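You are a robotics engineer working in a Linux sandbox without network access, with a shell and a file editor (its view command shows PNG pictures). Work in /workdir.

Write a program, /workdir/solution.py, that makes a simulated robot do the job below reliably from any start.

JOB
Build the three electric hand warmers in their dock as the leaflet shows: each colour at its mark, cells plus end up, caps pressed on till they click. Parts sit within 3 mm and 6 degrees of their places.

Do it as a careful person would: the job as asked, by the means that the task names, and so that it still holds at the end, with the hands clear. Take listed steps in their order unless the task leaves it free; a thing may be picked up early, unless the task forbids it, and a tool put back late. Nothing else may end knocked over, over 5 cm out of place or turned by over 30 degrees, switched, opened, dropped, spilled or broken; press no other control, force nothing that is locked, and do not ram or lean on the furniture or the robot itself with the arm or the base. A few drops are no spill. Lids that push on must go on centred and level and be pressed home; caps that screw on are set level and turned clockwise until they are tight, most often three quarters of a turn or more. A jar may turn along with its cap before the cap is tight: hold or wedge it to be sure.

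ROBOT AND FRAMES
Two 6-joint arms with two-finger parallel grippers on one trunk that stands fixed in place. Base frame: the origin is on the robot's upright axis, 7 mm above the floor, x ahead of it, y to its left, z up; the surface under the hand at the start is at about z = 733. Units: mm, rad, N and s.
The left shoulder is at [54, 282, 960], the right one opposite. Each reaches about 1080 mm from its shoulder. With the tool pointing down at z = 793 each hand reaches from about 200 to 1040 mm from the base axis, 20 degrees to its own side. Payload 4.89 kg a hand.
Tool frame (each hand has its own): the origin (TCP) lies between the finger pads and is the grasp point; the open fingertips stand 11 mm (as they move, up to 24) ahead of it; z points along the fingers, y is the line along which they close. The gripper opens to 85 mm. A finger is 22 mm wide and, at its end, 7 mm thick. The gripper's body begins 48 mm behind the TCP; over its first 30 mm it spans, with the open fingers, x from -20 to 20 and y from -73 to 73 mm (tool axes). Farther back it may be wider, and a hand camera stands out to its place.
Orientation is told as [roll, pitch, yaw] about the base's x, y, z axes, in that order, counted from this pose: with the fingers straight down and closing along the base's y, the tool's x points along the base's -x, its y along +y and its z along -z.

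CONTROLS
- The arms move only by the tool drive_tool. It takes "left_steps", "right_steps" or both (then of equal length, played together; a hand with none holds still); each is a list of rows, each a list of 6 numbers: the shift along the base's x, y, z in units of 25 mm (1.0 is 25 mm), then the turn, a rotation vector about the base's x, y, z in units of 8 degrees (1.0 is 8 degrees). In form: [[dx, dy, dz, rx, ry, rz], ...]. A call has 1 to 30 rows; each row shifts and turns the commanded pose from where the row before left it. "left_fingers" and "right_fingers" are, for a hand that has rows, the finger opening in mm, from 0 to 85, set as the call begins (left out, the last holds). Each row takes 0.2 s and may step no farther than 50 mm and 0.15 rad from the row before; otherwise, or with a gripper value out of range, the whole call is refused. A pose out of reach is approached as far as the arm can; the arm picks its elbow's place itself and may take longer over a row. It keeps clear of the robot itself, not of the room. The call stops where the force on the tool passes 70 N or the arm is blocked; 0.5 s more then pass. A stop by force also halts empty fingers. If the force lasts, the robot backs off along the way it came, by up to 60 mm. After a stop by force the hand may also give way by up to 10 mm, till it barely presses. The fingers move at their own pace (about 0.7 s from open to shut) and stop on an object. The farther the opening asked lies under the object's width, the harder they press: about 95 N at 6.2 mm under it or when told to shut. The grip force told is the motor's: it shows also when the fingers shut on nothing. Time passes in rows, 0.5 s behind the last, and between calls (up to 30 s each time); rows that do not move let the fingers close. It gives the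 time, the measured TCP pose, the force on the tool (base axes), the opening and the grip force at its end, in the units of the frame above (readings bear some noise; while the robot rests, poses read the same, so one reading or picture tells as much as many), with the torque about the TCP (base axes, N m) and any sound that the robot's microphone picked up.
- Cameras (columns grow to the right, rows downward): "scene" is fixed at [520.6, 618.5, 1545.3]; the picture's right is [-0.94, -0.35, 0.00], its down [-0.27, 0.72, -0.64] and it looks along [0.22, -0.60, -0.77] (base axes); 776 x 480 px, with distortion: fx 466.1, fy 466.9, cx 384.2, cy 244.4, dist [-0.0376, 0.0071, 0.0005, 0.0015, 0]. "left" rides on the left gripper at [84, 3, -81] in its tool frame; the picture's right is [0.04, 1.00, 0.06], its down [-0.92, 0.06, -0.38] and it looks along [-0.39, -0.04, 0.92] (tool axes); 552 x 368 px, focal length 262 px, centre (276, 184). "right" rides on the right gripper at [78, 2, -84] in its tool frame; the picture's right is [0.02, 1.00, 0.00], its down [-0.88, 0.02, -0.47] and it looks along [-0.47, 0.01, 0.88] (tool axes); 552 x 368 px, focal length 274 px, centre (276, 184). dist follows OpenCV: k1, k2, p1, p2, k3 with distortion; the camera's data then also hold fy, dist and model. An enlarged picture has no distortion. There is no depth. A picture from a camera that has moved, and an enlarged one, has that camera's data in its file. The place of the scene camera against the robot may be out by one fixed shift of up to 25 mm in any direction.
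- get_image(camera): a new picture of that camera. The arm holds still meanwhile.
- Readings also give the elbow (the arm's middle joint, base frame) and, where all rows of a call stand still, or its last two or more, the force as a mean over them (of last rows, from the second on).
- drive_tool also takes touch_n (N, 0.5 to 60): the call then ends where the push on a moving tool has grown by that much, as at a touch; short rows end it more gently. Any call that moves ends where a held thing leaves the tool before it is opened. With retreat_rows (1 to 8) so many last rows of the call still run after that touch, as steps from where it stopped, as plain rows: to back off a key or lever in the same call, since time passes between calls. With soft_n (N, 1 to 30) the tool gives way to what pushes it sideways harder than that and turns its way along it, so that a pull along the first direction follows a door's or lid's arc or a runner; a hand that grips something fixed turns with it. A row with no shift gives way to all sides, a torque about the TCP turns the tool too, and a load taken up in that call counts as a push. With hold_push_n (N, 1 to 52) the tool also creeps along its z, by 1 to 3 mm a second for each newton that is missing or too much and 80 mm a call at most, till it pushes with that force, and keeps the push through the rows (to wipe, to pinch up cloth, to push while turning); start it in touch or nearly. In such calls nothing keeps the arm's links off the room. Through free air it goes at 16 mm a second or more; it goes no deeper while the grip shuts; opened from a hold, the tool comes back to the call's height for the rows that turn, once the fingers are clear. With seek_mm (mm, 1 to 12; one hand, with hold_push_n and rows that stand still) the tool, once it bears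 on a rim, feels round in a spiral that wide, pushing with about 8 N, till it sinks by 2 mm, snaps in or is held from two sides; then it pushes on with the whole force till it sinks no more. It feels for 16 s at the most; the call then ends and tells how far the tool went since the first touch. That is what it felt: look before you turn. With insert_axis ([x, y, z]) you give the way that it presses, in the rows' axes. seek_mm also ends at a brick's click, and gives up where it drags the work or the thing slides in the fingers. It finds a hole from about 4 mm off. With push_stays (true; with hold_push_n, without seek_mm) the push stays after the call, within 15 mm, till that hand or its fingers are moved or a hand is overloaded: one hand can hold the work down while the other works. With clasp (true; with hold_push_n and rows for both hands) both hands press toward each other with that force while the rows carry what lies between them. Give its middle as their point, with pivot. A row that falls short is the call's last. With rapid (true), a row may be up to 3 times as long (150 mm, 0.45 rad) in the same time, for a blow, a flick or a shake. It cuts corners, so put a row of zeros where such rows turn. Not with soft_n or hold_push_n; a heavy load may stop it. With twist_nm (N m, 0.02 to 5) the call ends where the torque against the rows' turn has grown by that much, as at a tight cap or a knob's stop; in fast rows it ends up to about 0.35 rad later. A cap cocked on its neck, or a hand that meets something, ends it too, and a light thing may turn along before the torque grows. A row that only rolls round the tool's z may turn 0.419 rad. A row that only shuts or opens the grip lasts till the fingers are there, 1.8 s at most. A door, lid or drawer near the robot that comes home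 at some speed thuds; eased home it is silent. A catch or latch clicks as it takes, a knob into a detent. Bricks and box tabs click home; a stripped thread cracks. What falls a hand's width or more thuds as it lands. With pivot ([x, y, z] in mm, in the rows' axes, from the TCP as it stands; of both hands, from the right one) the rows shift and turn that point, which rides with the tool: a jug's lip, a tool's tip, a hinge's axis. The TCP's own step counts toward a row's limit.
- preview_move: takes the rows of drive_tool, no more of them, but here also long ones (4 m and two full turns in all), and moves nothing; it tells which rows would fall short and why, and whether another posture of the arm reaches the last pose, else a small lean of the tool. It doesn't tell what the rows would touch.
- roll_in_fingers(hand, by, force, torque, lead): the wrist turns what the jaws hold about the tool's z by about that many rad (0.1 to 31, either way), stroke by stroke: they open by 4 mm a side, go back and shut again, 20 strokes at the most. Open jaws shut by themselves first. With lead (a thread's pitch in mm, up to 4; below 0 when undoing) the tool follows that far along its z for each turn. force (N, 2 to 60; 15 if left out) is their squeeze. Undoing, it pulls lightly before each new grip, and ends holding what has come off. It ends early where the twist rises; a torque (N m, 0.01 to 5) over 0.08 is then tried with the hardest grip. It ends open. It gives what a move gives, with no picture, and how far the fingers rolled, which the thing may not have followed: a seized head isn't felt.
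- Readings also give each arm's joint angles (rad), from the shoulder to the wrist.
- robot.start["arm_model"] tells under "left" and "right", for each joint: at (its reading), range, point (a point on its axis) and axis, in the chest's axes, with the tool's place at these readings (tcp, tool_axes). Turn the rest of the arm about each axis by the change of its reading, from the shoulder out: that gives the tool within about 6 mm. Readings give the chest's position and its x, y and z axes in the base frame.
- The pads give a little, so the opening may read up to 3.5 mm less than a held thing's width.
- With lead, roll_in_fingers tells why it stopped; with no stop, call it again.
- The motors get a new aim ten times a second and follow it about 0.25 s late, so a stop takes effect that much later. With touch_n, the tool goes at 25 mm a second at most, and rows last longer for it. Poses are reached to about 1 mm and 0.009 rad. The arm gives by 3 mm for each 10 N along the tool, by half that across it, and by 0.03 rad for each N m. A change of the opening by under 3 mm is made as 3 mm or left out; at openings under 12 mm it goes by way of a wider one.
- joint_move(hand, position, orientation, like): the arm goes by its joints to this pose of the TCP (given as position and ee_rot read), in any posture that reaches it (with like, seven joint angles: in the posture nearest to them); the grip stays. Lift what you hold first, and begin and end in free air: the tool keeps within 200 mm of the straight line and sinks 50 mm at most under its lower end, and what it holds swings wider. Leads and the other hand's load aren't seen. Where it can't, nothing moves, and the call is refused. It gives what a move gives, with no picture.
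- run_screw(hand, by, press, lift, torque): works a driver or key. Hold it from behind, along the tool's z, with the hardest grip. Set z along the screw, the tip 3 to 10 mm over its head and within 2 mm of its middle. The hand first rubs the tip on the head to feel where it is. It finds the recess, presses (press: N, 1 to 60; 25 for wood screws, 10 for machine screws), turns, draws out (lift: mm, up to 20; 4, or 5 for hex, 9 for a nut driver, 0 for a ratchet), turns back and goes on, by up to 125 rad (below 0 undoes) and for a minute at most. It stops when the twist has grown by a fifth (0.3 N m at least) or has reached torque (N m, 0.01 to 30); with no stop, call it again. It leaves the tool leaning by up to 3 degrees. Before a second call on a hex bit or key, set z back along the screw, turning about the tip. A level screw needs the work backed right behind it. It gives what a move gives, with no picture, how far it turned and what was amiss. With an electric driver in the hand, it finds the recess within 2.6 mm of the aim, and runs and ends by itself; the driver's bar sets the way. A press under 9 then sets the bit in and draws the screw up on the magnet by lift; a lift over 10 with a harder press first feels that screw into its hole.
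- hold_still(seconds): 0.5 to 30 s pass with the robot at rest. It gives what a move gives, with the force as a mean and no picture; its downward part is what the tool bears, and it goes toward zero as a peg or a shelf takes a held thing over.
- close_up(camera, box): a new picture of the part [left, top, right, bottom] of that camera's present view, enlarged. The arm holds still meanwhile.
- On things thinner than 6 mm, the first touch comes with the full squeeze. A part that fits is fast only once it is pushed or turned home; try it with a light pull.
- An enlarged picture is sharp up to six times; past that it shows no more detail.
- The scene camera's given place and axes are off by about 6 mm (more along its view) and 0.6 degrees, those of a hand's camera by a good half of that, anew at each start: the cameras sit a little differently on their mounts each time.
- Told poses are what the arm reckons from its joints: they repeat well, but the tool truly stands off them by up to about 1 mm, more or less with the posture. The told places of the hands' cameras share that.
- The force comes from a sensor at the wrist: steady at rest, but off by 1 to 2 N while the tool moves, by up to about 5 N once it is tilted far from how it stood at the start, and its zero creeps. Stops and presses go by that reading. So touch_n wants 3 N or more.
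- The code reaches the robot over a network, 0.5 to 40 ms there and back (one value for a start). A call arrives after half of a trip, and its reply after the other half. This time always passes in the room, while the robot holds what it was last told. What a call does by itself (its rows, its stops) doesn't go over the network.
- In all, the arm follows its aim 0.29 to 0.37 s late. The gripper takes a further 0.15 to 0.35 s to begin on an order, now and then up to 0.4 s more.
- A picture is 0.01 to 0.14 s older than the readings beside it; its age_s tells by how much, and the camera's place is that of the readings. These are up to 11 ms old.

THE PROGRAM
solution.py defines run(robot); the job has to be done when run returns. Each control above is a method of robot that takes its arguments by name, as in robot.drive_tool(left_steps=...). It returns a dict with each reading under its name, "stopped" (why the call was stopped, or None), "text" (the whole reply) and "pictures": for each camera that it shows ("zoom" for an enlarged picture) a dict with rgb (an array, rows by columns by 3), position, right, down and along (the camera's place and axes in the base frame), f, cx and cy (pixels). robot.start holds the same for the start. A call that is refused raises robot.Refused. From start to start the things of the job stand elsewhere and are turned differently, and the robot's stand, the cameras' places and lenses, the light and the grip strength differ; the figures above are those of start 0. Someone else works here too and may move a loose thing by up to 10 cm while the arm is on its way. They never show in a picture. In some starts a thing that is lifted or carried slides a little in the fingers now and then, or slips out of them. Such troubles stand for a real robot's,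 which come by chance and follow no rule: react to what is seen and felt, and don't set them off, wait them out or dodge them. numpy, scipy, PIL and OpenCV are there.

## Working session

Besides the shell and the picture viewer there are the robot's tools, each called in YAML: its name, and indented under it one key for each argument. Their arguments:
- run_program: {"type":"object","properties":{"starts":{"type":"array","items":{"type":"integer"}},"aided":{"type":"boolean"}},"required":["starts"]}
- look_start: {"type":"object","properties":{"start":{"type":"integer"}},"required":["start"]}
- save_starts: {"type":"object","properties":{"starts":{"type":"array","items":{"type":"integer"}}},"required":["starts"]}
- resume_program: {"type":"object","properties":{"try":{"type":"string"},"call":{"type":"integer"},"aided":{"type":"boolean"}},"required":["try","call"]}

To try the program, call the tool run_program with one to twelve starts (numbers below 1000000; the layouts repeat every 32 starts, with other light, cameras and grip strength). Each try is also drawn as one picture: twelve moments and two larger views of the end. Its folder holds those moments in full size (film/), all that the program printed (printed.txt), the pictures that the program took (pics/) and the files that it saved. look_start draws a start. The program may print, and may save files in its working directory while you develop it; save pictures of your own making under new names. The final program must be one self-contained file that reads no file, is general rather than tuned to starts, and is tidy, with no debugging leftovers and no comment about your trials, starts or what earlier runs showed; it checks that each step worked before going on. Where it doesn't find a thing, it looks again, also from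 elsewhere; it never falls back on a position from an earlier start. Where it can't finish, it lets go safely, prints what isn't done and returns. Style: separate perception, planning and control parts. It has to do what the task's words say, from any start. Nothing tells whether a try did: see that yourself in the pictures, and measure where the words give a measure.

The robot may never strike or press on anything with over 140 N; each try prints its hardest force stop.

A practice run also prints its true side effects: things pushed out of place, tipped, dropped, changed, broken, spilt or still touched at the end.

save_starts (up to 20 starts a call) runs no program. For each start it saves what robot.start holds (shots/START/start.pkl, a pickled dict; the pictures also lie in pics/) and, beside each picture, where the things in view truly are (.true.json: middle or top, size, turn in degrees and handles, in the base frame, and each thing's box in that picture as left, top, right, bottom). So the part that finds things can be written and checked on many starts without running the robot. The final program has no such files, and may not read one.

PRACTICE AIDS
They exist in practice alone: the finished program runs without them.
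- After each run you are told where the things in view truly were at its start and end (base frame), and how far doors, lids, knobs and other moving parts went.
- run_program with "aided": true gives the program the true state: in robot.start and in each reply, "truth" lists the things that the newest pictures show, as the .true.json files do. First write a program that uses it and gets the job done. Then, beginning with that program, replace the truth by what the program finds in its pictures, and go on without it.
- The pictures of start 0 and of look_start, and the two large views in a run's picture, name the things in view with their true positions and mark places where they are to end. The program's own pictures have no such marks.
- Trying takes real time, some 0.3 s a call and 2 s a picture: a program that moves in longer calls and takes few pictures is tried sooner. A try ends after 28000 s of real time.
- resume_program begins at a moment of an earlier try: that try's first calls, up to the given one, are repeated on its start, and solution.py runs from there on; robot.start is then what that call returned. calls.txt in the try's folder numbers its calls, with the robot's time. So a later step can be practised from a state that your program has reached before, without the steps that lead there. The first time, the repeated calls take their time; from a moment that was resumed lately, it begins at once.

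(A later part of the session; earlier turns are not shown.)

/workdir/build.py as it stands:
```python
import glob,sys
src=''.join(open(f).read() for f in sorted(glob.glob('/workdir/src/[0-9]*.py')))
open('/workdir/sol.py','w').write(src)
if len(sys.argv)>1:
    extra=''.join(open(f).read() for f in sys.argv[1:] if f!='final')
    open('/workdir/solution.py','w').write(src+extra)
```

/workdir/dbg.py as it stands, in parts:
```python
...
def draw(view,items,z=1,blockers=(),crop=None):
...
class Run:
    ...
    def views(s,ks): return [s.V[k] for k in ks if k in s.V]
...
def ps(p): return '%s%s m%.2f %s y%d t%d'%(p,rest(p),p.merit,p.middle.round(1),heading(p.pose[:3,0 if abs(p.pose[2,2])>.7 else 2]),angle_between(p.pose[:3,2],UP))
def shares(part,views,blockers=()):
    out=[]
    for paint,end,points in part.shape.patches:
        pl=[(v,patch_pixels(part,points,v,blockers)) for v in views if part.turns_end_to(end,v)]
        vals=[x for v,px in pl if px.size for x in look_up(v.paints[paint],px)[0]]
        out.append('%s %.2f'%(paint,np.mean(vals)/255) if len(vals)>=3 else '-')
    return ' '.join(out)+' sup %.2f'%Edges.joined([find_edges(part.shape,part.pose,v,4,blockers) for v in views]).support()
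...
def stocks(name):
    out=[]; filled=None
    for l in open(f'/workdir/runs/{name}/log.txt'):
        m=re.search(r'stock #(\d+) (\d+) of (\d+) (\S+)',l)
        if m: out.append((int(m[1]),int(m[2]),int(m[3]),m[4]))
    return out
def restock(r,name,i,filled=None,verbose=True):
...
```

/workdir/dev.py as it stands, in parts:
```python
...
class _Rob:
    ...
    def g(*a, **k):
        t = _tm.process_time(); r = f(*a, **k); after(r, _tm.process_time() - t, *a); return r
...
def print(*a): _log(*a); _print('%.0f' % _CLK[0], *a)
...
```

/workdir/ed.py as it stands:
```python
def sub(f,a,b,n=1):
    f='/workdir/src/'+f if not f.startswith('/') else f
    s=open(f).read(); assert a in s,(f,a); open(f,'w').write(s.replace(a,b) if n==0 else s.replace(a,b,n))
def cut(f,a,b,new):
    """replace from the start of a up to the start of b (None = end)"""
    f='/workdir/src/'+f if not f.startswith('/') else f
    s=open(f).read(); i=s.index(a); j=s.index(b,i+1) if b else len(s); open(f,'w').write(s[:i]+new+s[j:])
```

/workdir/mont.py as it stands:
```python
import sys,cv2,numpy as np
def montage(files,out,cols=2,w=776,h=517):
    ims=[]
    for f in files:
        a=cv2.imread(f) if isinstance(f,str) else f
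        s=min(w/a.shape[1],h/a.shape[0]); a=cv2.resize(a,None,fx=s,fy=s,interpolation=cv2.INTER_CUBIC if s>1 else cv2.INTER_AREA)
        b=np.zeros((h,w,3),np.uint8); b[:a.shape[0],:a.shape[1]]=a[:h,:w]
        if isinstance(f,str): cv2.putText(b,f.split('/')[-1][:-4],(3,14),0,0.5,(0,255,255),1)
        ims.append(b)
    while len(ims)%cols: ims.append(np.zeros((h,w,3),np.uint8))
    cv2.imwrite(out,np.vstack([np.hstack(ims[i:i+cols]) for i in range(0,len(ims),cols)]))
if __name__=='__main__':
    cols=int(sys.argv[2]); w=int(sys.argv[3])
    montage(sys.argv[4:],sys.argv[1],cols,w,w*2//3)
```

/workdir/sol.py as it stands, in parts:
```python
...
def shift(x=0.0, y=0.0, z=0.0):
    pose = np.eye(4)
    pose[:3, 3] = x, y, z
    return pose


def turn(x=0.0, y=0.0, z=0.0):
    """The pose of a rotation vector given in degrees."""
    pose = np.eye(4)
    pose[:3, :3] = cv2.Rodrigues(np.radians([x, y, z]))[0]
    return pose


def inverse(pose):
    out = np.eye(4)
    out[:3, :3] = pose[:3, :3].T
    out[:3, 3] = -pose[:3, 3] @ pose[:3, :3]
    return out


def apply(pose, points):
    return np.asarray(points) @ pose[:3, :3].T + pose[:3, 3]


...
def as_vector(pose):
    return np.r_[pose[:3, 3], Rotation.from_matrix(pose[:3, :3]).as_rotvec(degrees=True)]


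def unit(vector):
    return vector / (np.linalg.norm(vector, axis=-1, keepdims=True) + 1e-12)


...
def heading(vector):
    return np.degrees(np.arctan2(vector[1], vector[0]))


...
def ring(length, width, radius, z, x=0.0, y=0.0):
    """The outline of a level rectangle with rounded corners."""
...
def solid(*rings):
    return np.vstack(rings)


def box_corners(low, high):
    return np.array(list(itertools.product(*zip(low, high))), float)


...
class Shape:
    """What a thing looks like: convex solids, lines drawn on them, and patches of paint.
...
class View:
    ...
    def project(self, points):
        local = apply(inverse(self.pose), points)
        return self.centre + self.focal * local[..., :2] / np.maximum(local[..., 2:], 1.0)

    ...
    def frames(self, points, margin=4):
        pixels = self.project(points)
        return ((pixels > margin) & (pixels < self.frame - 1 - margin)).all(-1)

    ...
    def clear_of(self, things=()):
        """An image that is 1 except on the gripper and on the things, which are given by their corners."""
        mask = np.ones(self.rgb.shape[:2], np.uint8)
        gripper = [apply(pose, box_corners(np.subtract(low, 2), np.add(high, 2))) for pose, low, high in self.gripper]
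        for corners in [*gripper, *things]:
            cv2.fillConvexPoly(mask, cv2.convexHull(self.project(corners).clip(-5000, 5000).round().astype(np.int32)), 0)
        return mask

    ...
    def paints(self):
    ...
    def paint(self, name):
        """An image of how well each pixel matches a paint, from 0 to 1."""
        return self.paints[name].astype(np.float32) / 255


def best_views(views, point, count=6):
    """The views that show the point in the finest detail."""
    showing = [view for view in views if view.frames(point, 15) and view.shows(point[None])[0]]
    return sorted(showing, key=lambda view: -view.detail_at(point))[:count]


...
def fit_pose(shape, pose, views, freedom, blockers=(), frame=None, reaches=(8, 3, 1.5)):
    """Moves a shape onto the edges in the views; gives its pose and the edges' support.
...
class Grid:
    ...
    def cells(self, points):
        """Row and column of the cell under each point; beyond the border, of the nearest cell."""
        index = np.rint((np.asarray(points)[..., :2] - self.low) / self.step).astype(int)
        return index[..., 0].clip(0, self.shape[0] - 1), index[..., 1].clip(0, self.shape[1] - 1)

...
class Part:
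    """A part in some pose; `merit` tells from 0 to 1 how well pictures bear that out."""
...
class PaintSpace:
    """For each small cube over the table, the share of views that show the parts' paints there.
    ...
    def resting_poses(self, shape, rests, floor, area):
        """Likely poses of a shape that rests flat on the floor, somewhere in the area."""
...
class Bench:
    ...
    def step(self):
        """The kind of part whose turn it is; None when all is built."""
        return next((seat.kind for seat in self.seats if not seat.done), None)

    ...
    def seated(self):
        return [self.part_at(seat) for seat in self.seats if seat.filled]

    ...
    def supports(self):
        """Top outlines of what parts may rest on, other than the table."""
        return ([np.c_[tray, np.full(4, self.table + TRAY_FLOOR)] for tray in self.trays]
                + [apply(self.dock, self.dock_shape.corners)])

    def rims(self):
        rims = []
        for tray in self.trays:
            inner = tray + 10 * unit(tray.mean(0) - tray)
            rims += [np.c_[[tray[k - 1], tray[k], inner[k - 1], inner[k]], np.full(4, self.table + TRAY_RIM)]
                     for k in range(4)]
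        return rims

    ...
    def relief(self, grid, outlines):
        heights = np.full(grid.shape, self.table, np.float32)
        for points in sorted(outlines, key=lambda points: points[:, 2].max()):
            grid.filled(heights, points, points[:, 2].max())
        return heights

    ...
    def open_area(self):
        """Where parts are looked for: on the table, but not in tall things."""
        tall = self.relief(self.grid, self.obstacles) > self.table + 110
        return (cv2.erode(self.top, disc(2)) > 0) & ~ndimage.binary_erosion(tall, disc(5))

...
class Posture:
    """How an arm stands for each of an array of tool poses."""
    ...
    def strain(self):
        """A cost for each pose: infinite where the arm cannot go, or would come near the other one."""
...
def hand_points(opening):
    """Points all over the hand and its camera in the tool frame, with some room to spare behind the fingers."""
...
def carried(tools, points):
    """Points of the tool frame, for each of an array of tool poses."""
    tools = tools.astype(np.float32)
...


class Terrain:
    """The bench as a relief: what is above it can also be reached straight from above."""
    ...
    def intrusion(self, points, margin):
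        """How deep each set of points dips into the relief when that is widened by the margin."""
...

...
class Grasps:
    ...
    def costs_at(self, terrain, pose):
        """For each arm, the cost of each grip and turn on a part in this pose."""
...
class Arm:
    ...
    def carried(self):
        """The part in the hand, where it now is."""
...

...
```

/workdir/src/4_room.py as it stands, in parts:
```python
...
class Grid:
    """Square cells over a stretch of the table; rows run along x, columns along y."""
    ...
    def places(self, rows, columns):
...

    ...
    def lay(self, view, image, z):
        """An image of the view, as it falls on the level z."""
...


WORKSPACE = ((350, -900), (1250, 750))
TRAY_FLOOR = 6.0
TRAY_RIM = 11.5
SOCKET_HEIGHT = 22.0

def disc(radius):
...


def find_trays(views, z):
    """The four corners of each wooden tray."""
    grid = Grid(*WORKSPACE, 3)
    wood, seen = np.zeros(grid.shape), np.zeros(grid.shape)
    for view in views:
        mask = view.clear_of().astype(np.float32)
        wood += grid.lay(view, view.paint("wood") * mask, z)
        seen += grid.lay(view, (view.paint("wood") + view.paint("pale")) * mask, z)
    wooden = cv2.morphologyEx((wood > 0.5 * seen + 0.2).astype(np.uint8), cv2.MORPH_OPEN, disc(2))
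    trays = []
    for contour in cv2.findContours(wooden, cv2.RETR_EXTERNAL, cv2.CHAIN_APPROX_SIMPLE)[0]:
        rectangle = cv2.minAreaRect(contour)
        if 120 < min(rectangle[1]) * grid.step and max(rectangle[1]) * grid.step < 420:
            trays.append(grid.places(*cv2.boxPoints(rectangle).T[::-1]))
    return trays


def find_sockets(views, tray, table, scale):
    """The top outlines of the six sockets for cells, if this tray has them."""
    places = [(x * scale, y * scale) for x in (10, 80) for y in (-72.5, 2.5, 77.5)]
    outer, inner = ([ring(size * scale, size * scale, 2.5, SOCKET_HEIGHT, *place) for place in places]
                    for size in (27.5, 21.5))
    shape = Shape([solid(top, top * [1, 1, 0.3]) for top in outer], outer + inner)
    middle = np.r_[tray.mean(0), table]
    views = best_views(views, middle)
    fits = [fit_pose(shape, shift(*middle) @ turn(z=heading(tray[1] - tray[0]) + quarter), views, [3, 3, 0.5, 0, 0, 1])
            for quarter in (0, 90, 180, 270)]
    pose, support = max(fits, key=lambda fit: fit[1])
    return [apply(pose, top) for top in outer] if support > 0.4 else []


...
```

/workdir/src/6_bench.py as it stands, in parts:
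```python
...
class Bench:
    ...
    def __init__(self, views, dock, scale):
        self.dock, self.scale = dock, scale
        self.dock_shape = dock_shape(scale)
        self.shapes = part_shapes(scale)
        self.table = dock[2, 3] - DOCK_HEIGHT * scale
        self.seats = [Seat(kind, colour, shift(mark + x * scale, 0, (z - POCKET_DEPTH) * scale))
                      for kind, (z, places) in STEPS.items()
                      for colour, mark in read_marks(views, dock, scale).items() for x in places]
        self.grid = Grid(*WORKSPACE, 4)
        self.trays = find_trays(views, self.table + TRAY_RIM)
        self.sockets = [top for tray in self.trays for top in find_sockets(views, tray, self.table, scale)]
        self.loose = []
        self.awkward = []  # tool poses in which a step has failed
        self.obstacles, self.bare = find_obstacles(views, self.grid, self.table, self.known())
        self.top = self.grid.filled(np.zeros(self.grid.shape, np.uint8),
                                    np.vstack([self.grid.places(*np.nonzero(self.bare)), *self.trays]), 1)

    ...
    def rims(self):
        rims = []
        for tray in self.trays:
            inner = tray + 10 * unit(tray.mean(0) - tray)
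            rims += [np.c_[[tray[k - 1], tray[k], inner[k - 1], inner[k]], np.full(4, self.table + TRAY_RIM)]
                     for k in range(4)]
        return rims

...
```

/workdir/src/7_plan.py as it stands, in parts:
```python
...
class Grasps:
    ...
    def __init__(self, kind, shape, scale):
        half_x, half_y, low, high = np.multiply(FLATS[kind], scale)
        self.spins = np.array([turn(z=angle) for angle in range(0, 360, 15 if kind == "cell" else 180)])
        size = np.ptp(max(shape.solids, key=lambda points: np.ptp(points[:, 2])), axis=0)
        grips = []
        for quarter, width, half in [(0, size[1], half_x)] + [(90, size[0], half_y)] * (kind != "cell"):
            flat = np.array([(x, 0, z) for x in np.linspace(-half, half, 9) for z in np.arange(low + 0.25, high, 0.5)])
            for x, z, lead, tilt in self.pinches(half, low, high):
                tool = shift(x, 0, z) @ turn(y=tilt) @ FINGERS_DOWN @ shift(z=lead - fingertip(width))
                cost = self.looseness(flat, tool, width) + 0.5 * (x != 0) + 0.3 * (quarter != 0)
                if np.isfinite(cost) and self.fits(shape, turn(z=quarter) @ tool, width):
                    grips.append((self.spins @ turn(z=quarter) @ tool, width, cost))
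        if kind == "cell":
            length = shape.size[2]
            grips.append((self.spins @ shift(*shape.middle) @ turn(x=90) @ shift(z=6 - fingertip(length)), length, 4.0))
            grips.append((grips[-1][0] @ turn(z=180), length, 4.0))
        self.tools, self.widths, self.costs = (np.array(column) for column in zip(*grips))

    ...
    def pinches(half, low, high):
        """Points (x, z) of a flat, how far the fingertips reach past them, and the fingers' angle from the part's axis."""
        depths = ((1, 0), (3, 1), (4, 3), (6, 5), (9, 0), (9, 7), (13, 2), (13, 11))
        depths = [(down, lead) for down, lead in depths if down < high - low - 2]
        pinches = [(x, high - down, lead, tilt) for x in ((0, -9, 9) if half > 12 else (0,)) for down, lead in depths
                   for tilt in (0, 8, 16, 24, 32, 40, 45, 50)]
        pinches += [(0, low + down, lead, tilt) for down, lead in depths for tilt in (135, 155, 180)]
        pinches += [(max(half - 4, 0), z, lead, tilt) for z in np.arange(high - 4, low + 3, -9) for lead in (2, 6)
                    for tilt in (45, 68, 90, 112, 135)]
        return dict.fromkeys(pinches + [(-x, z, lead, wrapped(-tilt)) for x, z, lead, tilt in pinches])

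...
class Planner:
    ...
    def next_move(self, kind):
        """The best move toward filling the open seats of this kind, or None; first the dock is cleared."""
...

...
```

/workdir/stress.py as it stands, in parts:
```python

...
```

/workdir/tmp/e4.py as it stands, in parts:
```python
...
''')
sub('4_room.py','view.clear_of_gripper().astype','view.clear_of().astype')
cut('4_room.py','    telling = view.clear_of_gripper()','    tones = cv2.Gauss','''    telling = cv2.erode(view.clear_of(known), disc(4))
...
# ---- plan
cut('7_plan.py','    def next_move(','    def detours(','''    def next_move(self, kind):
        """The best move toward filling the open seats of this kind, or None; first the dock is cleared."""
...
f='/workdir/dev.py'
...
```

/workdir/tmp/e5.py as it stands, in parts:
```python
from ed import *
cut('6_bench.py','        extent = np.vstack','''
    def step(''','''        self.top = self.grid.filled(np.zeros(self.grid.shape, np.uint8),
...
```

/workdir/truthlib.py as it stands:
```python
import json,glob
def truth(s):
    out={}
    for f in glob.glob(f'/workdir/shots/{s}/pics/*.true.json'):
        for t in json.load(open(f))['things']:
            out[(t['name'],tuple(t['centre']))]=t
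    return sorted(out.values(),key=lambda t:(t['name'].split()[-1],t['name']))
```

```bash
cd /workdir && ./lg 012_start6 315 9999 110 | grep -v "#.* [lr] \[" | awk 'NR<=46 || NR>125' | sed 's/^ *[0-9.]* //'
```

```text
reg 0.86 [0.3 0. 1.9] [-0.5 1.6 -1.1 0.1 0.2 0.2]
reg 0.71 [ 1.4 -1.1 0.4] [ 2. 0.5 1.4 -0. -0.1 0.2]
fit #296 shell 2 m0.86 d [ 0.1 0.3 -1.4] [ 0. -0.2 0.1]
fit #296 shell 2 m0.86 d [ 0.1 0.3 -1.4] [ 0. -0.2 0.1]
reg 0.89 [0.3 0.7 1.9] [ 0. 1.2 -1.5 0.1 0.1 0.3]
reg 0.69 [0.3 0.5 1. ] [ 2. 0.1 -0.6 -0.1 -0.1 0.2]
fit #302 shell 2 m0.69 d [-0.4 -0.1 -0.4] [0.9 0.5 0.3]
fit #302 shell 2 m0.64 d [ 0.5 -1. -6.3] [-1.4 -1.5 0.1]
fit #302 shell 2 m0.33 d [ 0.1 0.3 -1.1] [-0.8 1.6 0.4]
SEAT [-0.2 -0.4 -0.4]
MOVE #302 ('cellU m0.80 [ 902.4 -395. 768.9] y56 t0', 'right', 'cost 0.9 w 16.8 tilt 0', 'cell of the t
fit #304 cell 1 m0.85 d [0.8 1.1 0.2] [-0.2 0.1 0.6]
reg 0.72 [-0.5 0.2 2.4] [ 1. 0.7 -2.4 0.1 -0.2 0.1]
reg 0.73 [0.6 0. 0.9] [ 2.2 -0.2 -0. -0.1 -0.1 0.2]
fit #310 cell 2 m0.91 d [ 0.3 -0.4 -2.6] [-0.1 -0.3 -0. ]
fit #310 cell 2 m0.90 d [ 0.3 -0.4 -2.6] [-0.2 -0.1 -0. ]
reg 0.67 [-0.2 0.5 2.2] [ 1. 0.9 -2.1 0.1 -0.1 0.2]
reg 0.68 [0.3 0.2 1. ] [ 2.1 -0.5 -0.3 -0.1 -0.1 0.2]
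fit #316 cell 2 m0.84 d [ 0. 0.2 -0.1] [ 0.2 -0.8 -0.1]
fit #316 cell 2 m0.84 d [ 0. 0.2 -7. ] [ 0.2 -0.9 -0.1]
fit #316 cell 2 m0.31 d [-0.1 0.2 -0.8] [-0.3 0.4 -0.1]
fit #316 cell 2 m0.30 d [-0.1 0.2 -2.6] [-0.2 0.3 -0.1]
SEAT [-0.5 0.1 -0. ]
MOVE #316 ('cellU m0.81 [ 844.9 -316.4 768.3] y51 t0', 'right', 'cost 0.9 w 16.8 tilt 0', 'cell of the 
fit #318 cell 1 m0.82 d [-0.7 1.2 0.1] [ 0.1 -0.1 -0.2]
reg 0.67 [-0.6 0.2 2.8] [ 1.1 0.8 -2.6 -0. -0.1 0.2]
reg 0.69 [ 0.9 -0.5 0.6] [ 1.8 -0.2 0.7 -0.1 -0.1 0.2]
fit #324 cell 2 m0.87 d [ 0.8 -0.6 -2.5] [-0.6 -0.3 0. ]
fit #324 cell 2 m0.88 d [ 0.8 -0.6 -2.5] [-0.6 -0.3 0. ]
reg 0.67 [-0.5 0.3 2.6] [ 0.1 0.3 -2.6 -0.1 0.1 0.2]
reg 0.67 [ 1.1 -1.1 0.4] [ 0.7 -0.1 1.3 -0.1 -0. 0.2]
fit #330 cell 2 m0.87 d [-0. 0.2 0.1] [-0. -0.5 -0. ]
fit #330 cell 2 m0.88 d [-0.1 0.2 -6.8] [-0.1 -0.4 -0.1]
fit #330 cell 2 m0.33 d [ 0.3 0.5 -0.6] [ 0.4 0.1 -0.1]
SEAT [-0.3 0.2 0.2]
MOVE #330 ('cellU m0.70 [ 902. -305.6 769.6] y46 t1', 'right', 'cost 1.1 w 16.8 tilt 8', 'cell of the p
fit #332 cell 1 m0.79 d [-0.4 1.2 0.1] [-0.3 -0.1 1.3]
reg 0.77 [-0.5 0.2 1.9] [-0.7 1.5 -1.3 0.2 0.3 -0.1]
reg 0.70 [ 1.4 -1.3 0.4] [ 1.3 1.2 1.5 0. -0.1 0.3]
fit #338 cell 2 m0.84 d [ 1.3 0.3 -3.4] [-0.1 -1.2 -0. ]
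fit #338 cell 2 m0.86 d [ 1.5 0.4 -3.5] [-0. -1.3 -0. ]
reg 0.81 [-0.7 0.1 1.8] [-0.7 1.2 -1.4 0.2 0.3 -0.1]
reg 0.65 [0.3 0.4 0.9] [ 1.2 1. -0.5 0. -0. 0.2]
fit #344 cell 2 m0.80 d [ 0.2 0.5 -0.2] [ 0.1 -0.4 -0. ]
fit #344 cell 2 m0.80 d [ 0.2 0.5 -7.2] [ 0.1 -0.4 -0. ]
fit #344 cell 2 m0.33 d [0.2 0.5 2.2] [ 0.3 0.3 -0.1]
fit #445 cap 2 m0.31 d [ 0. -0.4 -1.9] [-1.4 0.7 0.7]
SEAT [-0.4 -1. 1.5]
reg 0.67 [-0.4 0.7 2.2] [ 0.2 2.4 -2.5 0.5 0.1 -0.3]
reg 0.60 [ 0.9 -1.7 -0. ] [-0. -2.6 1.8 -0.2 -0. 0. ]
fit #460 cap 2 m0.68 d [0.6 0.4 0.4] [-0.1 0.6 0.1]
fit #460 cap 2 m0.68 d [ 0.7 0.4 -6.4] [0.1 0.7 0. ]
SEAT [0.8 0.4 0.6]
MOVE #460 ('teal capU m0.83 [694.9 212.6 747.4] y-2 t0', 'right', 'cost 1.5 w 27.7 tilt 8', 'cap of the
fit #462 cap 1 m0.85 d [0.1 0.6 1. ] [-0.1 0.2 0.1]
reg 0.80 [-0.1 0.8 2.2] [ 2.5 0.2 -2.3 -0.1 -0.5 -0.3]
reg 0.65 [ 0.7 -0.4 0.7] [ 2.3 0.4 0.4 -0. -0.1 -0.1]
fit #468 cap 2 m0.86 d [-0.7 -1. -1.6] [0.4 0.2 0. ]
fit #468 cap 2 m0.86 d [-0.6 -1. -1.7] [0.5 0.3 0. ]
reg 0.84 [-0.1 0.6 2. ] [-0.7 0.6 -2. -0. 0.2 0.2]
reg 0.62 [0.1 0.3 1. ] [ 2.3 0.1 -0.5 -0.1 -0.1 -0. ]
fit #474 cap 2 m0.84 d [0.4 0.5 1.7] [ 0.1 0.5 -0.6]
fit #474 cap 2 m0.83 d [ 0.4 0.6 -5.2] [ 0.1 0.5 -0.6]
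SEAT [0.6 0.5 1.7]
reg 0.70 [-0.3 0.3 1.6] [ 0.1 0.1 -1.5 -0.1 0.1 0.1]
reg 0.63 [0.1 0.2 1. ] [ 2.4 0.1 -0.5 -0.1 -0.1 0. ]
fit #488 cap 2 m0.77 d [-0. 0.6 0.2] [-0.2 0.4 0.4]
fit #488 cap 2 m0.76 d [-0. 0.6 -6.7] [-0.2 0.4 0.3]
SEAT [0.1 0.6 0.2]
MOVE #488 ('purple capU m0.92 [851.2 338.1 757.3] y40 t0', 'left', 'cost 4.7 w 27.7 tilt 24', 'cap of t
fit #491 cap 1 m0.91 d [ 0.7 0.6 -0.5] [-0.1 0.1 0. ]
reg 0.81 [0.6 0.3 0.6] [-0.6 1.1 0.1 0.2 0.3 0.3]
reg 0.73 [-1.8 0.3 -1.1] [-0.5 -0.5 -0.3 0.1 0.2 0.1]
fit #497 cap 2 m0.83 d [-0.7 0.6 -0.1] [ 0. 0. -0.4]
fit #497 cap 2 m0.83 d [-0.6 0.6 -0. ] [ 0.1 0.1 -0.3]
reg 0.81 [0.3 0.3 0.6] [-0.1 0.8 -0.1 0.2 0.1 0.1]
reg 0.75 [-1.1 1.2 -1.8] [-0.3 -0.9 1. 0. 0.2 0.1]
fit #503 cap 2 m0.88 d [-0.4 -0.3 1.4] [-0.1 0.2 0.5]
fit #503 cap 2 m0.88 d [-0.4 -0.3 -5.5] [-0. 0.3 0.4]
SEAT [-0.3 -0.3 1.5]
reg 0.73 [0.6 0.8 0.2] [ 1.2 0.4 -0.2 -0. -0.2 0.2]
reg 0.69 [0.9 0.4 0.8] [ 1.4 0.2 -0.1 -0. -0. -0.2]
fit #518 cap 2 m0.77 d [-0.2 0.3 0.5] [-0.2 0.2 0.3]
fit #518 cap 2 m0.76 d [-0.3 0.3 -6.4] [-0.2 0.1 0.3]
fit #518 cap 2 m0.31 d [-0.2 0.3 -2.3] [-0.3 1. 0.2]
SEAT [-0.2 0.3 0.5]
All three warmers are built.
```

```bash
cd /workdir && grep -A7 "stock" runs/012_start5/log.txt | tail -17 | cut -c1-150; grep -h " reg " runs/012*/log.txt | awk '{print $3}' | sort | awk '{a[NR]=$1} END {for(i=1;i<25;i++) printf "%s ",a[i]; print NR, a[int(NR/2)]}'
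```

```text
 980.9 stock #773 4 of 4 111111111111011000 
   bridgeU m0.94 [ 735.6 -384.2  750.3] y-116 t0
   purple capU m0.92 [754.6 272.1 763.9] y72 t0
   pink capU m0.90 [727.4 188.8 764.1] y11 t0
   teal capU m0.77 [637.9 271.7 757.7] y16 t0 
   obst []
 991.2    reg 0.89 [-0.5  0.   0.5] [-3.   0.  -0.5 -0.   0.6  0.2]
 991.2    reg 0.76 [-1.1 -2.6  1.3] [ 1.   1.2 -3.   0.1 -0.1  0.1]
--
1133.0 stock #880 4 of 4 111111111111011000 
   bridgeU m0.93 [ 735.5 -384.2  750.4] y-116 t0
   purple capU m0.93 [754.4 272.1 764.4] y72 t0
   pink capU m0.90 [727.3 188.9 764.4] y11 t0
   teal capU m0.85 [638.  271.7 757.9] y16 t0 
   obst []
1143.2    reg 0.91 [-0.3 -0.1  0.8] [-3.2  0.  -0.8 -0.   0.6  0.2]
1143.2    reg 0.75 [-1.5 -2.2  1.1] [ 1.   1.1 -3.   0.1 -0.1  0.1]
0.58 0.59 0.59 0.59 0.59 0.59 0.60 0.60 0.61 0.61 0.62 0.62 0.63 0.63 0.63 0.63 0.64 0.65 0.65 0.65 0.65 0.65 0.66 0.66 234 0.76
```

```bash
cd /workdir && cat > tmp/t23.py <<'E'
from dbg import *
ims=[]
for name in ['012_start5','012_start6','012_start7','011_start1','011_start4','011_start9']:
    r=Run(name); b=r.bench
    print(name,'%.3f'%b.scale,[np.sort(np.linalg.norm(t-np.roll(t,1,0),axis=1)[:2])/b.scale for t in b.trays])
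    if name=='012_start5':
        p=np.array([735,-384,750.])
        for v in best_views(list(r.V.values())[:70],p,8)[:2]+best_views(r.views(r.surveys[0]),np.r_[b.trays[0].mean(0),750],1)+best_views(r.views(r.surveys[0]),np.r_[b.trays[1].mean(0),750],1):
            im=draw(v,[],2)
            for t in b.rims(): cv2.polylines(im,[(v.project(t[[0,1,3,2]])*2).astype(np.int32)],True,(0,0,255),1)
            ims.append(im)
montage(ims,'tmp/m.png',2,700,466)
E
./py tmp/t23.py
```

```text
012_start5 0.951 [array([263.  , 268.77]), array([272.29, 288.17])]
012_start6 0.924 [array([252.59, 263.65]), array([250.63, 264.3 ])]
012_start7 0.923 [array([283.89, 296.39]), array([253.27, 260.79])]
011_start1 1.033 [array([253.39, 261.97]), array([246.22, 257.19])]
011_start4 1.021 [array([253.57, 260.62]), array([248.47, 260.01])]
011_start9 0.988 [array([256.75, 270.48]), array([255.31, 258.97])]
```

View /workdir/tmp/m.png

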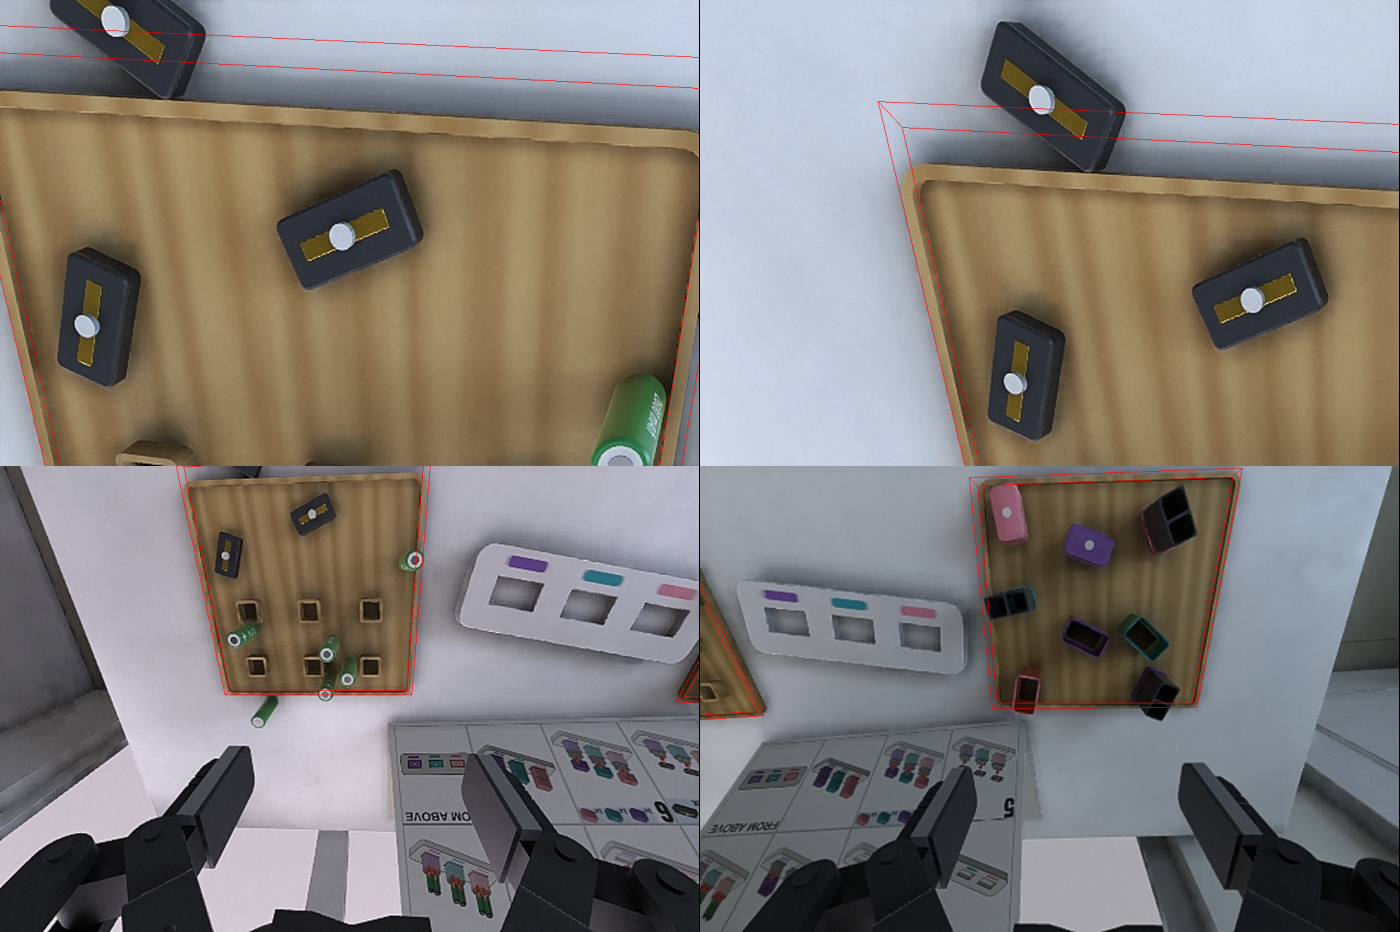

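```bash
cd /workdir && cat > tmp/t24.py <<'E'
from dbg import *
def tray(L,W,s,t=5.,h=11.5,r=12): 
    top=ring(L,W,r,h); return Shape([solid(top,ring(L,W,r,0))],[top,ring(L-2*t,W-2*t,r-t,h)],scale=s)
for name in ['012_start5','012_start6','011_start1']:
    r=Run(name); b=r.bench; V=r.views(range(0,stocks(name)[0][0]))
    for t in b.trays:
        mid=np.r_[t.mean(0),b.table]; vs=best_views(r.views(r.surveys[0]),mid,8)
        e=t[1]-t[0]; h=heading(e); h=(h+45)%90-45
        pose=shift(*mid)@turn(z=h); p=dict(L=256.,W=246.,t=5.,h=11.5)
        pose,s=fit_pose(tray(s=b.scale,**p),pose,vs,[8,8,0,0,0,2],reaches=(25,8,3,1.5))
        for it in range(2):
          for k,ds in dict(L=(-4,-2,-1,0,1,2,4),W=(-4,-2,-1,0,1,2,4),t=(-1,0,1),h=(-1,0,1)).items():
            fs=[fit_pose(tray(s=b.scale,**{**p,k:p[k]+d}),pose,vs,[2,2,0,0,0,1],reaches=(4,2)) for d in ds]
            i=np.argmax([f[1] for f in fs]); p[k]+=ds[i]; pose=fs[i][0]
        print(name,'%.3f'%b.scale,p,'%.2f'%fs[i][1],pose[:2,3],'%.1f'%heading(pose[:3,0]), [apply(inverse(pose),s.mean(0))/b.scale for s in b.sockets[::5]])
E
./py tmp/t24.py
```

```text
012_start5 0.951 {'L': 251.0, 'W': 254.0, 't': 4.0, 'h': 11.5} 0.76 [ 868.65 -312.04] 5.5 [array([ 10.  , -72.98,  22.38]), array([80.05, 77.  , 22.38])]
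012_start5 0.951 {'L': 264.0, 'W': 251.0, 't': 4.0, 'h': 10.5} 0.57 [816.64 307.91] 2.0 [array([  46.09, -725.78,   22.38]), array([ 106.91, -571.83,   22.38])]
012_start6 0.924 {'L': 254.0, 'W': 252.0, 't': 4.0, 'h': 11.5} 0.59 [866.53 219.97] -1.2 [array([ -52.24, -698.15,   23.87]), array([  50.33, -568.23,   23.87])]
012_start6 0.924 {'L': 251.0, 'W': 254.0, 't': 4.0, 'h': 9.5} 0.67 [ 813.52 -354.69] -14.4 [array([ 10.02, -74.57,  23.87]), array([80.03, 75.43, 23.87])]
011_start1 1.033 {'L': 250.0, 'W': 254.0, 't': 4.0, 'h': 11.5} 0.75 [ 888.99 -310.15] 2.5 [array([ 10.06, -72.49,  21.55]), array([80.24, 77.43, 21.55])]
011_start1 1.033 {'L': 248.0, 'W': 251.0, 't': 5.0, 'h': 10.5} 0.64 [790.88 312.07] -2.6 [array([ 138.75, -668.65,   21.55]), array([ 195.39, -513.11,   21.55])]
```

```bash
cd /workdir && cat > tmp/t25.py <<'E'
from dbg import *
def tray(L,W,s,t=4.3,h=11.,r=12): 
    top=ring(L,W,r,h); return Shape([solid(top,ring(L,W,r,0))],[top,ring(L-2*t,W-2*t,r-t,h)],scale=s)
for name in ['012_start5','012_start6','011_start1']:
    r=Run(name); b=r.bench
    for t in b.trays:
        mid=np.r_[t.mean(0),b.table]; vs=best_views(r.views(r.surveys[0]),mid,6)
        if mid[1]<0: continue
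        h=(heading(t[1]-t[0])+45)%90-45
        pose=shift(*mid)@turn(z=h); print(name)
        for L in range(246,272,4): print(L,np.array([fit_pose(tray(L,W,b.scale),pose,vs,[8,8,0,0,0,2],reaches=(20,6,2))[1] for W in range(234,260,4)]))
E
./py tmp/t25.py
```

```text
012_start5
246 [0.37 0.38 0.38 0.38 0.43 0.46 0.38]
250 [0.37 0.38 0.39 0.38 0.43 0.43 0.38]
254 [0.37 0.38 0.38 0.38 0.45 0.45 0.38]
258 [0.4  0.41 0.42 0.4  0.48 0.5  0.49]
262 [0.47 0.48 0.49 0.49 0.58 0.58 0.57]
266 [0.5  0.51 0.51 0.51 0.61 0.62 0.61]
270 [0.52 0.53 0.53 0.53 0.63 0.63 0.53]
012_start6
246 [0.52 0.52 0.52 0.54 0.56 0.63 0.66]
250 [0.53 0.52 0.53 0.55 0.57 0.64 0.67]
254 [0.53 0.53 0.54 0.54 0.56 0.64 0.67]
258 [0.43 0.43 0.43 0.44 0.43 0.53 0.57]
262 [0.39 0.39 0.39 0.4  0.42 0.49 0.52]
266 [0.38 0.38 0.38 0.39 0.41 0.48 0.51]
270 [0.37 0.37 0.37 0.38 0.4  0.47 0.51]
011_start1
246 [0.51 0.52 0.53 0.62 0.65 0.66 0.64]
250 [0.41 0.42 0.43 0.52 0.55 0.55 0.52]
254 [0.37 0.38 0.37 0.48 0.51 0.51 0.48]
258 [0.38 0.37 0.36 0.47 0.5  0.5  0.47]
262 [0.36 0.37 0.38 0.46 0.49 0.49 0.47]
266 [0.36 0.37 0.38 0.45 0.48 0.49 0.47]
270 [0.36 0.36 0.37 0.45 0.48 0.48 0.46]
```

```bash
cd /workdir && cat > tmp/e6.py <<'E'
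from ed import *
cut('4_room.py','def find_trays(','def find_sockets(','''def best_rectangle(places, worth):
    """The corners of the rectangle that takes in most of the places' worth."""
    options = []
    for angle in np.arange(0, 90, 0.5):
        axes = turn(z=angle)[:2, :2]
        ends, gain = [], 0
        for along in (places @ axes).T:
            order = along.argsort()
            sums = worth[order].cumsum()
            ends.append(along[order[[sums.argmin(), sums.argmax()]]])
            gain += np.ptp(sums)
        options.append((gain, np.c_[ends[0][[0, 1, 1, 0]], ends[1][[0, 0, 1, 1]]] @ axes.T))
    return max(options, key=lambda option: option[0])[1]


def find_trays(views, z):
    """The four corners of each wooden tray."""
    grid = Grid(*WORKSPACE, 3)
    wood, pale = (sum(grid.lay(view, view.paint(paint) * view.clear_of(), z) for view in views) for paint in ("wood", "pale"))
    worth = wood / (wood + pale + 0.4) - 0.6
    wooden = cv2.morphologyEx((worth > -0.1).astype(np.uint8), cv2.MORPH_OPEN, disc(2))
    trays = []
    for contour in cv2.findContours(wooden, cv2.RETR_EXTERNAL, cv2.CHAIN_APPROX_SIMPLE)[0]:
        size = np.multiply(cv2.minAreaRect(contour)[1], grid.step)
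        if 120 < size.min() and size.max() < 420:
            near = cv2.dilate(cv2.fillConvexPoly(0 * wooden, cv2.convexHull(contour), 1), disc(4)) > 0
            trays.append(best_rectangle(grid.places(*np.nonzero(near)), worth[near]))
    return trays


''')
E
./py tmp/e6.py; cat > tmp/t26.py <<'E'
from dbg import *
for name in ['012_start5','012_start6','012_start7','011_start1','011_start2','011_start3','011_start4','011_start9']:
    r=Run(name); b=r.bench; out=[]
    for t in b.trays:
        o=[]
        for k in range(4):
            a,c=t[k-1],t[k]; L=np.linalg.norm(c-a)-30
            top=ring(L,4.3*b.scale,0,11,0,2.15*b.scale); sh=Shape([solid(top,top*[1,1,0])],[top])
            pose=shift(*(a+c)/2,b.table)@turn(z=heading(c-a)); vs=best_views(r.views(r.surveys[0]),pose[:3,3],6)
            p,s=fit_pose(sh,pose,vs,[0,4,0,0,0,1],frame=pose,reaches=(12,4,2)); v=as_vector(inverse(pose)@p); o.append('%.1f/%.1f(%.2f)'%(v[1],v[5],s))
        out.append(' '.join(o))
    print(name,' | '.join(out),len(b.sockets))
E
./py tmp/t26.py
```

```text
012_start5 1.7/0.5(0.70) -0.9/0.5(0.80) -3.3/0.5(0.73) -0.9/0.4(0.68) | -0.1/-0.0(0.80) 0.9/-0.1(0.70) -1.5/-0.0(0.67) -1.2/0.1(0.88) 6
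012_start6 -0.6/0.4(0.69) -3.8/0.4(0.60) -3.6/0.4(0.62) 0.1/0.4(0.78) | -0.4/-0.2(0.54) -2.2/0.1(0.62) -1.0/0.0(0.59) 0.5/-0.1(0.70) 6
012_start7 0.2/0.3(0.76) -3.6/0.3(0.64) -2.5/0.3(0.87) -0.8/0.3(0.71) | -1.1/-0.6(0.68) -4.1/-0.4(0.73) -1.9/-0.5(0.78) 0.8/-0.4(0.74) 6
011_start1 1.6/0.4(0.71) -0.1/0.3(0.77) -2.7/0.4(0.64) 0.1/0.4(0.85) | 0.3/-0.4(0.75) -2.9/-0.5(0.48) -1.5/-0.5(0.79) -0.2/-0.5(0.73) 6
011_start2 0.1/-0.1(0.69) -1.2/-0.2(0.62) -3.5/-0.1(0.56) -0.6/-0.1(0.56) | -0.2/-0.4(0.62) 0.6/-0.2(0.64) -2.4/-0.3(0.40) 4.8/1.1(0.05) 6
011_start3 0.5/0.4(0.82) -0.7/0.3(0.74) 1.6/0.4(0.64) -0.1/0.5(0.77) | -1.2/-0.1(0.82) -0.6/-0.1(0.76) -2.7/-0.1(0.70) -2.3/-0.1(0.85) 6
011_start4 1.1/-0.2(0.82) -1.9/-0.3(0.83) -3.1/-0.2(0.59) -0.2/-0.1(0.85) | -0.1/-0.0(0.86) 0.8/0.0(0.74) -2.4/-0.1(0.51) -1.4/-0.1(0.86) 6
011_start9 -0.4/0.2(0.53) -3.5/0.1(0.39) -3.0/0.0(0.72) -1.4/0.1(0.57) | -0.8/-0.1(0.54) -2.5/0.1(0.53) -2.2/0.1(0.53) 1.1/-0.0(0.56) 6
```

```bash
cd /workdir && cat > tmp/e7.py <<'E'
from ed import *
sub('4_room.py','''    worth = wood / (wood + pale + 0.4) - 0.6
    wooden = cv2.morphologyEx((worth > -0.1)''','''    worth = wood / (wood + pale + 0.4) - 0.5
    wooden = cv2.morphologyEx((worth > 0)''')
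sub('4_room.py','''def find_sockets(''','''def fit_rims(views, tray, table):
    """The tray's corners, once each side is moved onto the edges of its rim."""
    fitted = tray.copy()
    for ends in ([k - 1, k] for k in range(4)):
        first, last = corners = np.c_[tray[ends], [table, table]]
        top = ring(np.linalg.norm(last - first) - 30, RIM_WIDTH, 0, TRAY_RIM, y=RIM_WIDTH / 2)
        pose = shift(*(first + last) / 2) @ turn(z=heading(last - first))
        seen, support = fit_pose(Shape([solid(top, top * [1, 1, 0])], [top]), pose, best_views(views, pose[:3, 3]),
                                 [0, 4, 0, 0, 0, 1], frame=pose, reaches=(12, 4, 2))
        fitted[ends] += (support > 0.35) * (apply(seen @ inverse(pose), corners) - corners)[:, :2]
    return fitted


def find_sockets(''')
sub('4_room.py','''TRAY_RIM = 11.5
''','''TRAY_RIM = 11.2
RIM_WIDTH = 4.2
''')
sub('6_bench.py','self.trays = find_trays(views, self.table + TRAY_RIM)','self.trays = [fit_rims(views, tray, self.table) for tray in find_trays(views, self.table + TRAY_RIM)]')
sub('6_bench.py','tray + 10 * unit','tray + 2 * RIM_WIDTH * unit')
sub('7_plan.py','''        pinches = [(x, high - down, lead, tilt) for x in ((0, -9, 9) if half > 12 else (0,)) for down, lead in depths
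                   for tilt in (0, 8, 16, 24, 32, 40, 45, 50)]
''','''        pinches = [(x, high - down, lead, tilt) for x in ((0, -9, 9) if half > 12 else (0,)) for down, lead in depths
                   for tilt in (0, 8, 16, 24, 32, 40, 45, 50)]
        pinches += [(max(half - 1, 5), high - down, lead, tilt) for down, lead in depths[1::2] for tilt in range(-32, 33, 16)]
''')
sub('7_plan.py','0.5 * (x != 0)','0.5 * (x != 0) + 1.5 * (abs(x) > half - 2 and x != 0)')
E
./py tmp/e7.py; cat > tmp/t27.py <<'E'
from dbg import *
name='012_start5'; r=Run(name); b=restock(r,name,2); pl=Planner(b,{k:a.camera for k,a in r.arms.items()})
print({k:g.tools.shape for k,g in pl.grasps.items()})
m=pl.next_move('bridge'); print(m.cost,m.side,m.width,m.grasp,m.seat)
E
./py tmp/t27.py | cut -c1-250; python3 build.py dev.py stress.py
```

```text
012_start5 2 resting_candidates 19 short 4 -> 3 of 4 4.6s | odd: [] | spare: ['bridgeD m0.51 [ 742.8 -384.2  749.3] y93 t178']
012_start5 2 askew_candidates 49 short 2 -> 4 of 4 5.5s | odd: [] | spare: ['bridgeD m0.72 [1049.7 -162.7  797.1] y83 t140']
{'core': (780, 2, 4, 4), 'shell': (744, 2, 4, 4), 'cap': (702, 2, 4, 4), 'cell': (303, 24, 4, 4), 'bridge': (294, 2, 4, 4)}Traceback (most recent call last):
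  File "/workdir/tmp/t27.py", line 4, in <module>
    m=pl.next_move('bridge'); print(m.cost,m.side,m.width,m.grasp,m.seat)
                                    ^^^^^^
AttributeError: 'NoneType' object has no attribute 'cost'
```

```bash
cd /workdir && cat > tmp/t27.py <<'E'
from dbg import *
name='012_start5'; r=Run(name); b=restock(r,name,2); pl=Planner(b,{k:a.camera for k,a in r.arms.items()})
part=b.loose[0]; print(ps(part),b.step(),b.table,b.trays[0]); T=Terrain(b,but=part); g=pl.grasps['bridge']
c=g.costs_at(T,part.pose); print({k:(v.min(),np.isfinite(v).sum()) for k,v in c.items()})
i,j=T.grid.cells(part.middle); im=((T.widened[0][i-40:i+40,j-40:j+40]-b.table)*8).clip(0,255).astype(np.uint8)
sp=PaintSpace(r.ov,b.grid,b.table,b.seated()); floor=b.relief(b.grid,b.supports())
for pose in sp.resting_poses(part.shape,['upright'],floor,b.open_area()):
    q=Part('bridge',part.shape,pose)
    if np.linalg.norm(q.middle-part.middle)<40: print(ps(q))
i,j=b.grid.cells(part.middle)
montage([cv2.cvtColor(x,8) for x in [im]+[(255*sp.shares['dark'][i-20:i+20,j-20:j+20,z]).astype(np.uint8) for z in (0,2,4)]]+[cv2.cvtColor(v.paints['dark'],8) for v in best_views(r.ov,part.middle,2)]+[draw(v,[]) for v in best_views(r.ov,part.middle,2)],'tmp/m.png',4,360,260)
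E
./py tmp/t27.py | cut -c1-250
```

```text
012_start5 2 resting_candidates 19 short 4 -> 3 of 4 4.4s | odd: [] | spare: ['bridgeD m0.51 [ 742.8 -384.2  749.3] y93 t178']
012_start5 2 askew_candidates 49 short 2 -> 4 of 4 5.4s | odd: [] | spare: ['bridgeD m0.72 [1049.7 -162.7  797.1] y83 t140']
bridgeU m0.93 [ 735.6 -384.4  750.1] y-116 t0 bridge 742.671581366419 [[ 761.82 -444.51]
 [ 998.68 -421.71]
 [ 975.15 -175.77]
 [ 737.86 -198.1 ]]
{'left': (np.float64(inf), np.int64(0)), 'right': (np.float64(inf), np.int64(0))}
bridgeU m0.00 [ 738.  -396.   749.6] y156 t0
```

View /workdir/tmp/m.png

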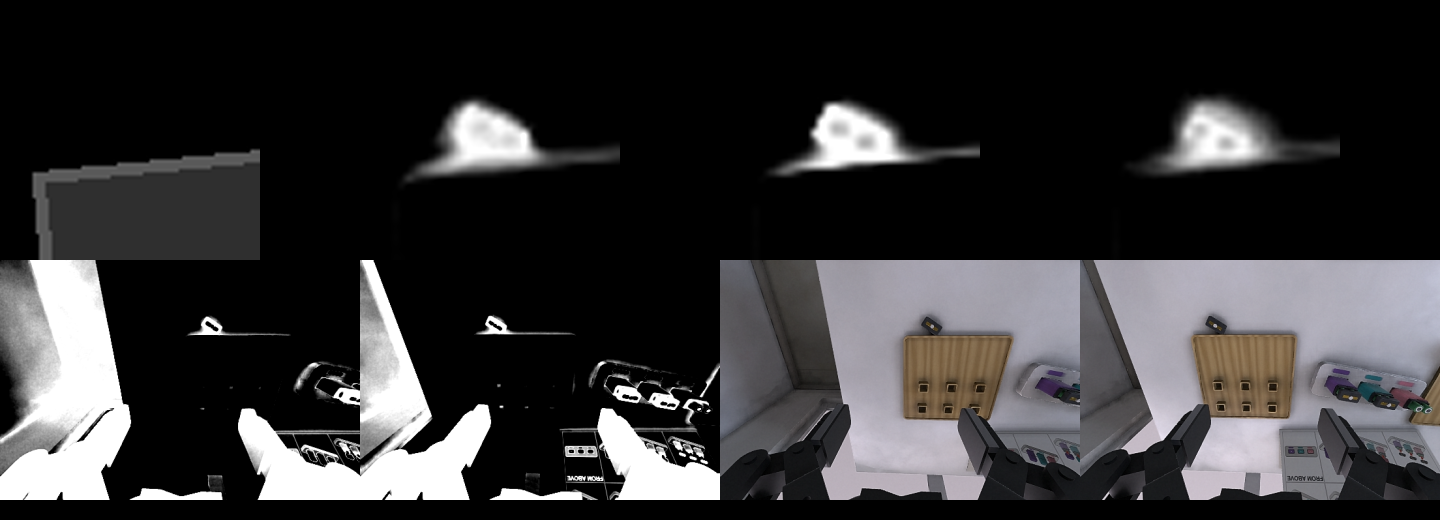

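```bash
cd /workdir && cat > tmp/t27.py <<'E'
from dbg import *
name='012_start5'; r=Run(name); b=restock(r,name,2,verbose=False); pl=Planner(b,{k:a.camera for k,a in r.arms.items()})
part=b.loose[0]; T=Terrain(b,but=part); g=pl.grasps['bridge']
print(apply(part.pose,box_corners(part.shape.low,part.shape.high))[::2])
for w in np.unique(g.widths):
    tools=(part.pose@g.tools[g.widths==w]).reshape(-1,4,4)
    pts=carried(tools,hand_points(round(w+8))); d=T.intrusion(pts,0); k=np.argsort(d)[:4]
    print(w,np.isfinite(Posture('right',tools).strain()).sum(),d[k],[(inverse(part.pose)@tools[i])[:3,3] for i in k])
E
./py tmp/t27.py | cut -c1-350
```

```text
[[ 735.07 -360.08  743.27]
 [ 755.21 -370.18  742.91]
 [ 715.8  -398.49  743.41]
 [ 735.94 -408.6   743.05]]
22.534045739884697 318 [-0.42 -0.42  0.55  0.55] [array([21.3,  0. , 26.1]), array([21.3,  0. , 26.1]), array([18.44,  0.  , 27.62]), array([18.44,  0.  , 27.62])]
42.97632352079276 65 [-1.35  0.63  0.69  0.69] [array([  0.  , -17.03,  22.7 ]), array([ -0.  , -15.01,  21.43]), array([  0.  , -13.65,  22.68]), array([  0.  , -13.65,  22.68])]
```

```bash
cd /workdir && cat > tmp/t28.py <<'E'
from dbg import *
name='012_start7'; r=Run(name); ims=[]; cand=[]
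for k,v in r.V.items():
    if r.R[k][0]=='close_up' and r.R[k-1][0]=='close_up' and r.R[k][1]['camera']!=r.R[k-1][1]['camera']:
        h=r.V[k-1]; d=unit(apply(inverse(h.tool),v.eye)); 
        if v.frames(apply(h.tool,[0,0,-12])): cand.append((abs(d[1]),k))
cand.sort()
for _,k in cand[:2]+cand[-2:]:
    v,h=r.V[k],r.V[k-1]; im=draw(v,[],3)
    for pose,lo,hi in h.gripper:
        c=apply(pose,box_corners(lo,hi)); cv2.polylines(im,[cv2.convexHull((v.project(c)*3).astype(np.int32))],True,(0,255,255),1)
    c=v.project(h.tool[:3,3])*3; im=cv2.getRectSubPix(im,(900,600),(float(c[0]),max(float(c[1]),300)))
    ims.append((255*(im/255)**.55).astype(np.uint8))
montage(ims,'tmp/m.png',2,750,500)
E
./py tmp/t28.py | cut -c1-350
```

```text
(no output)
```

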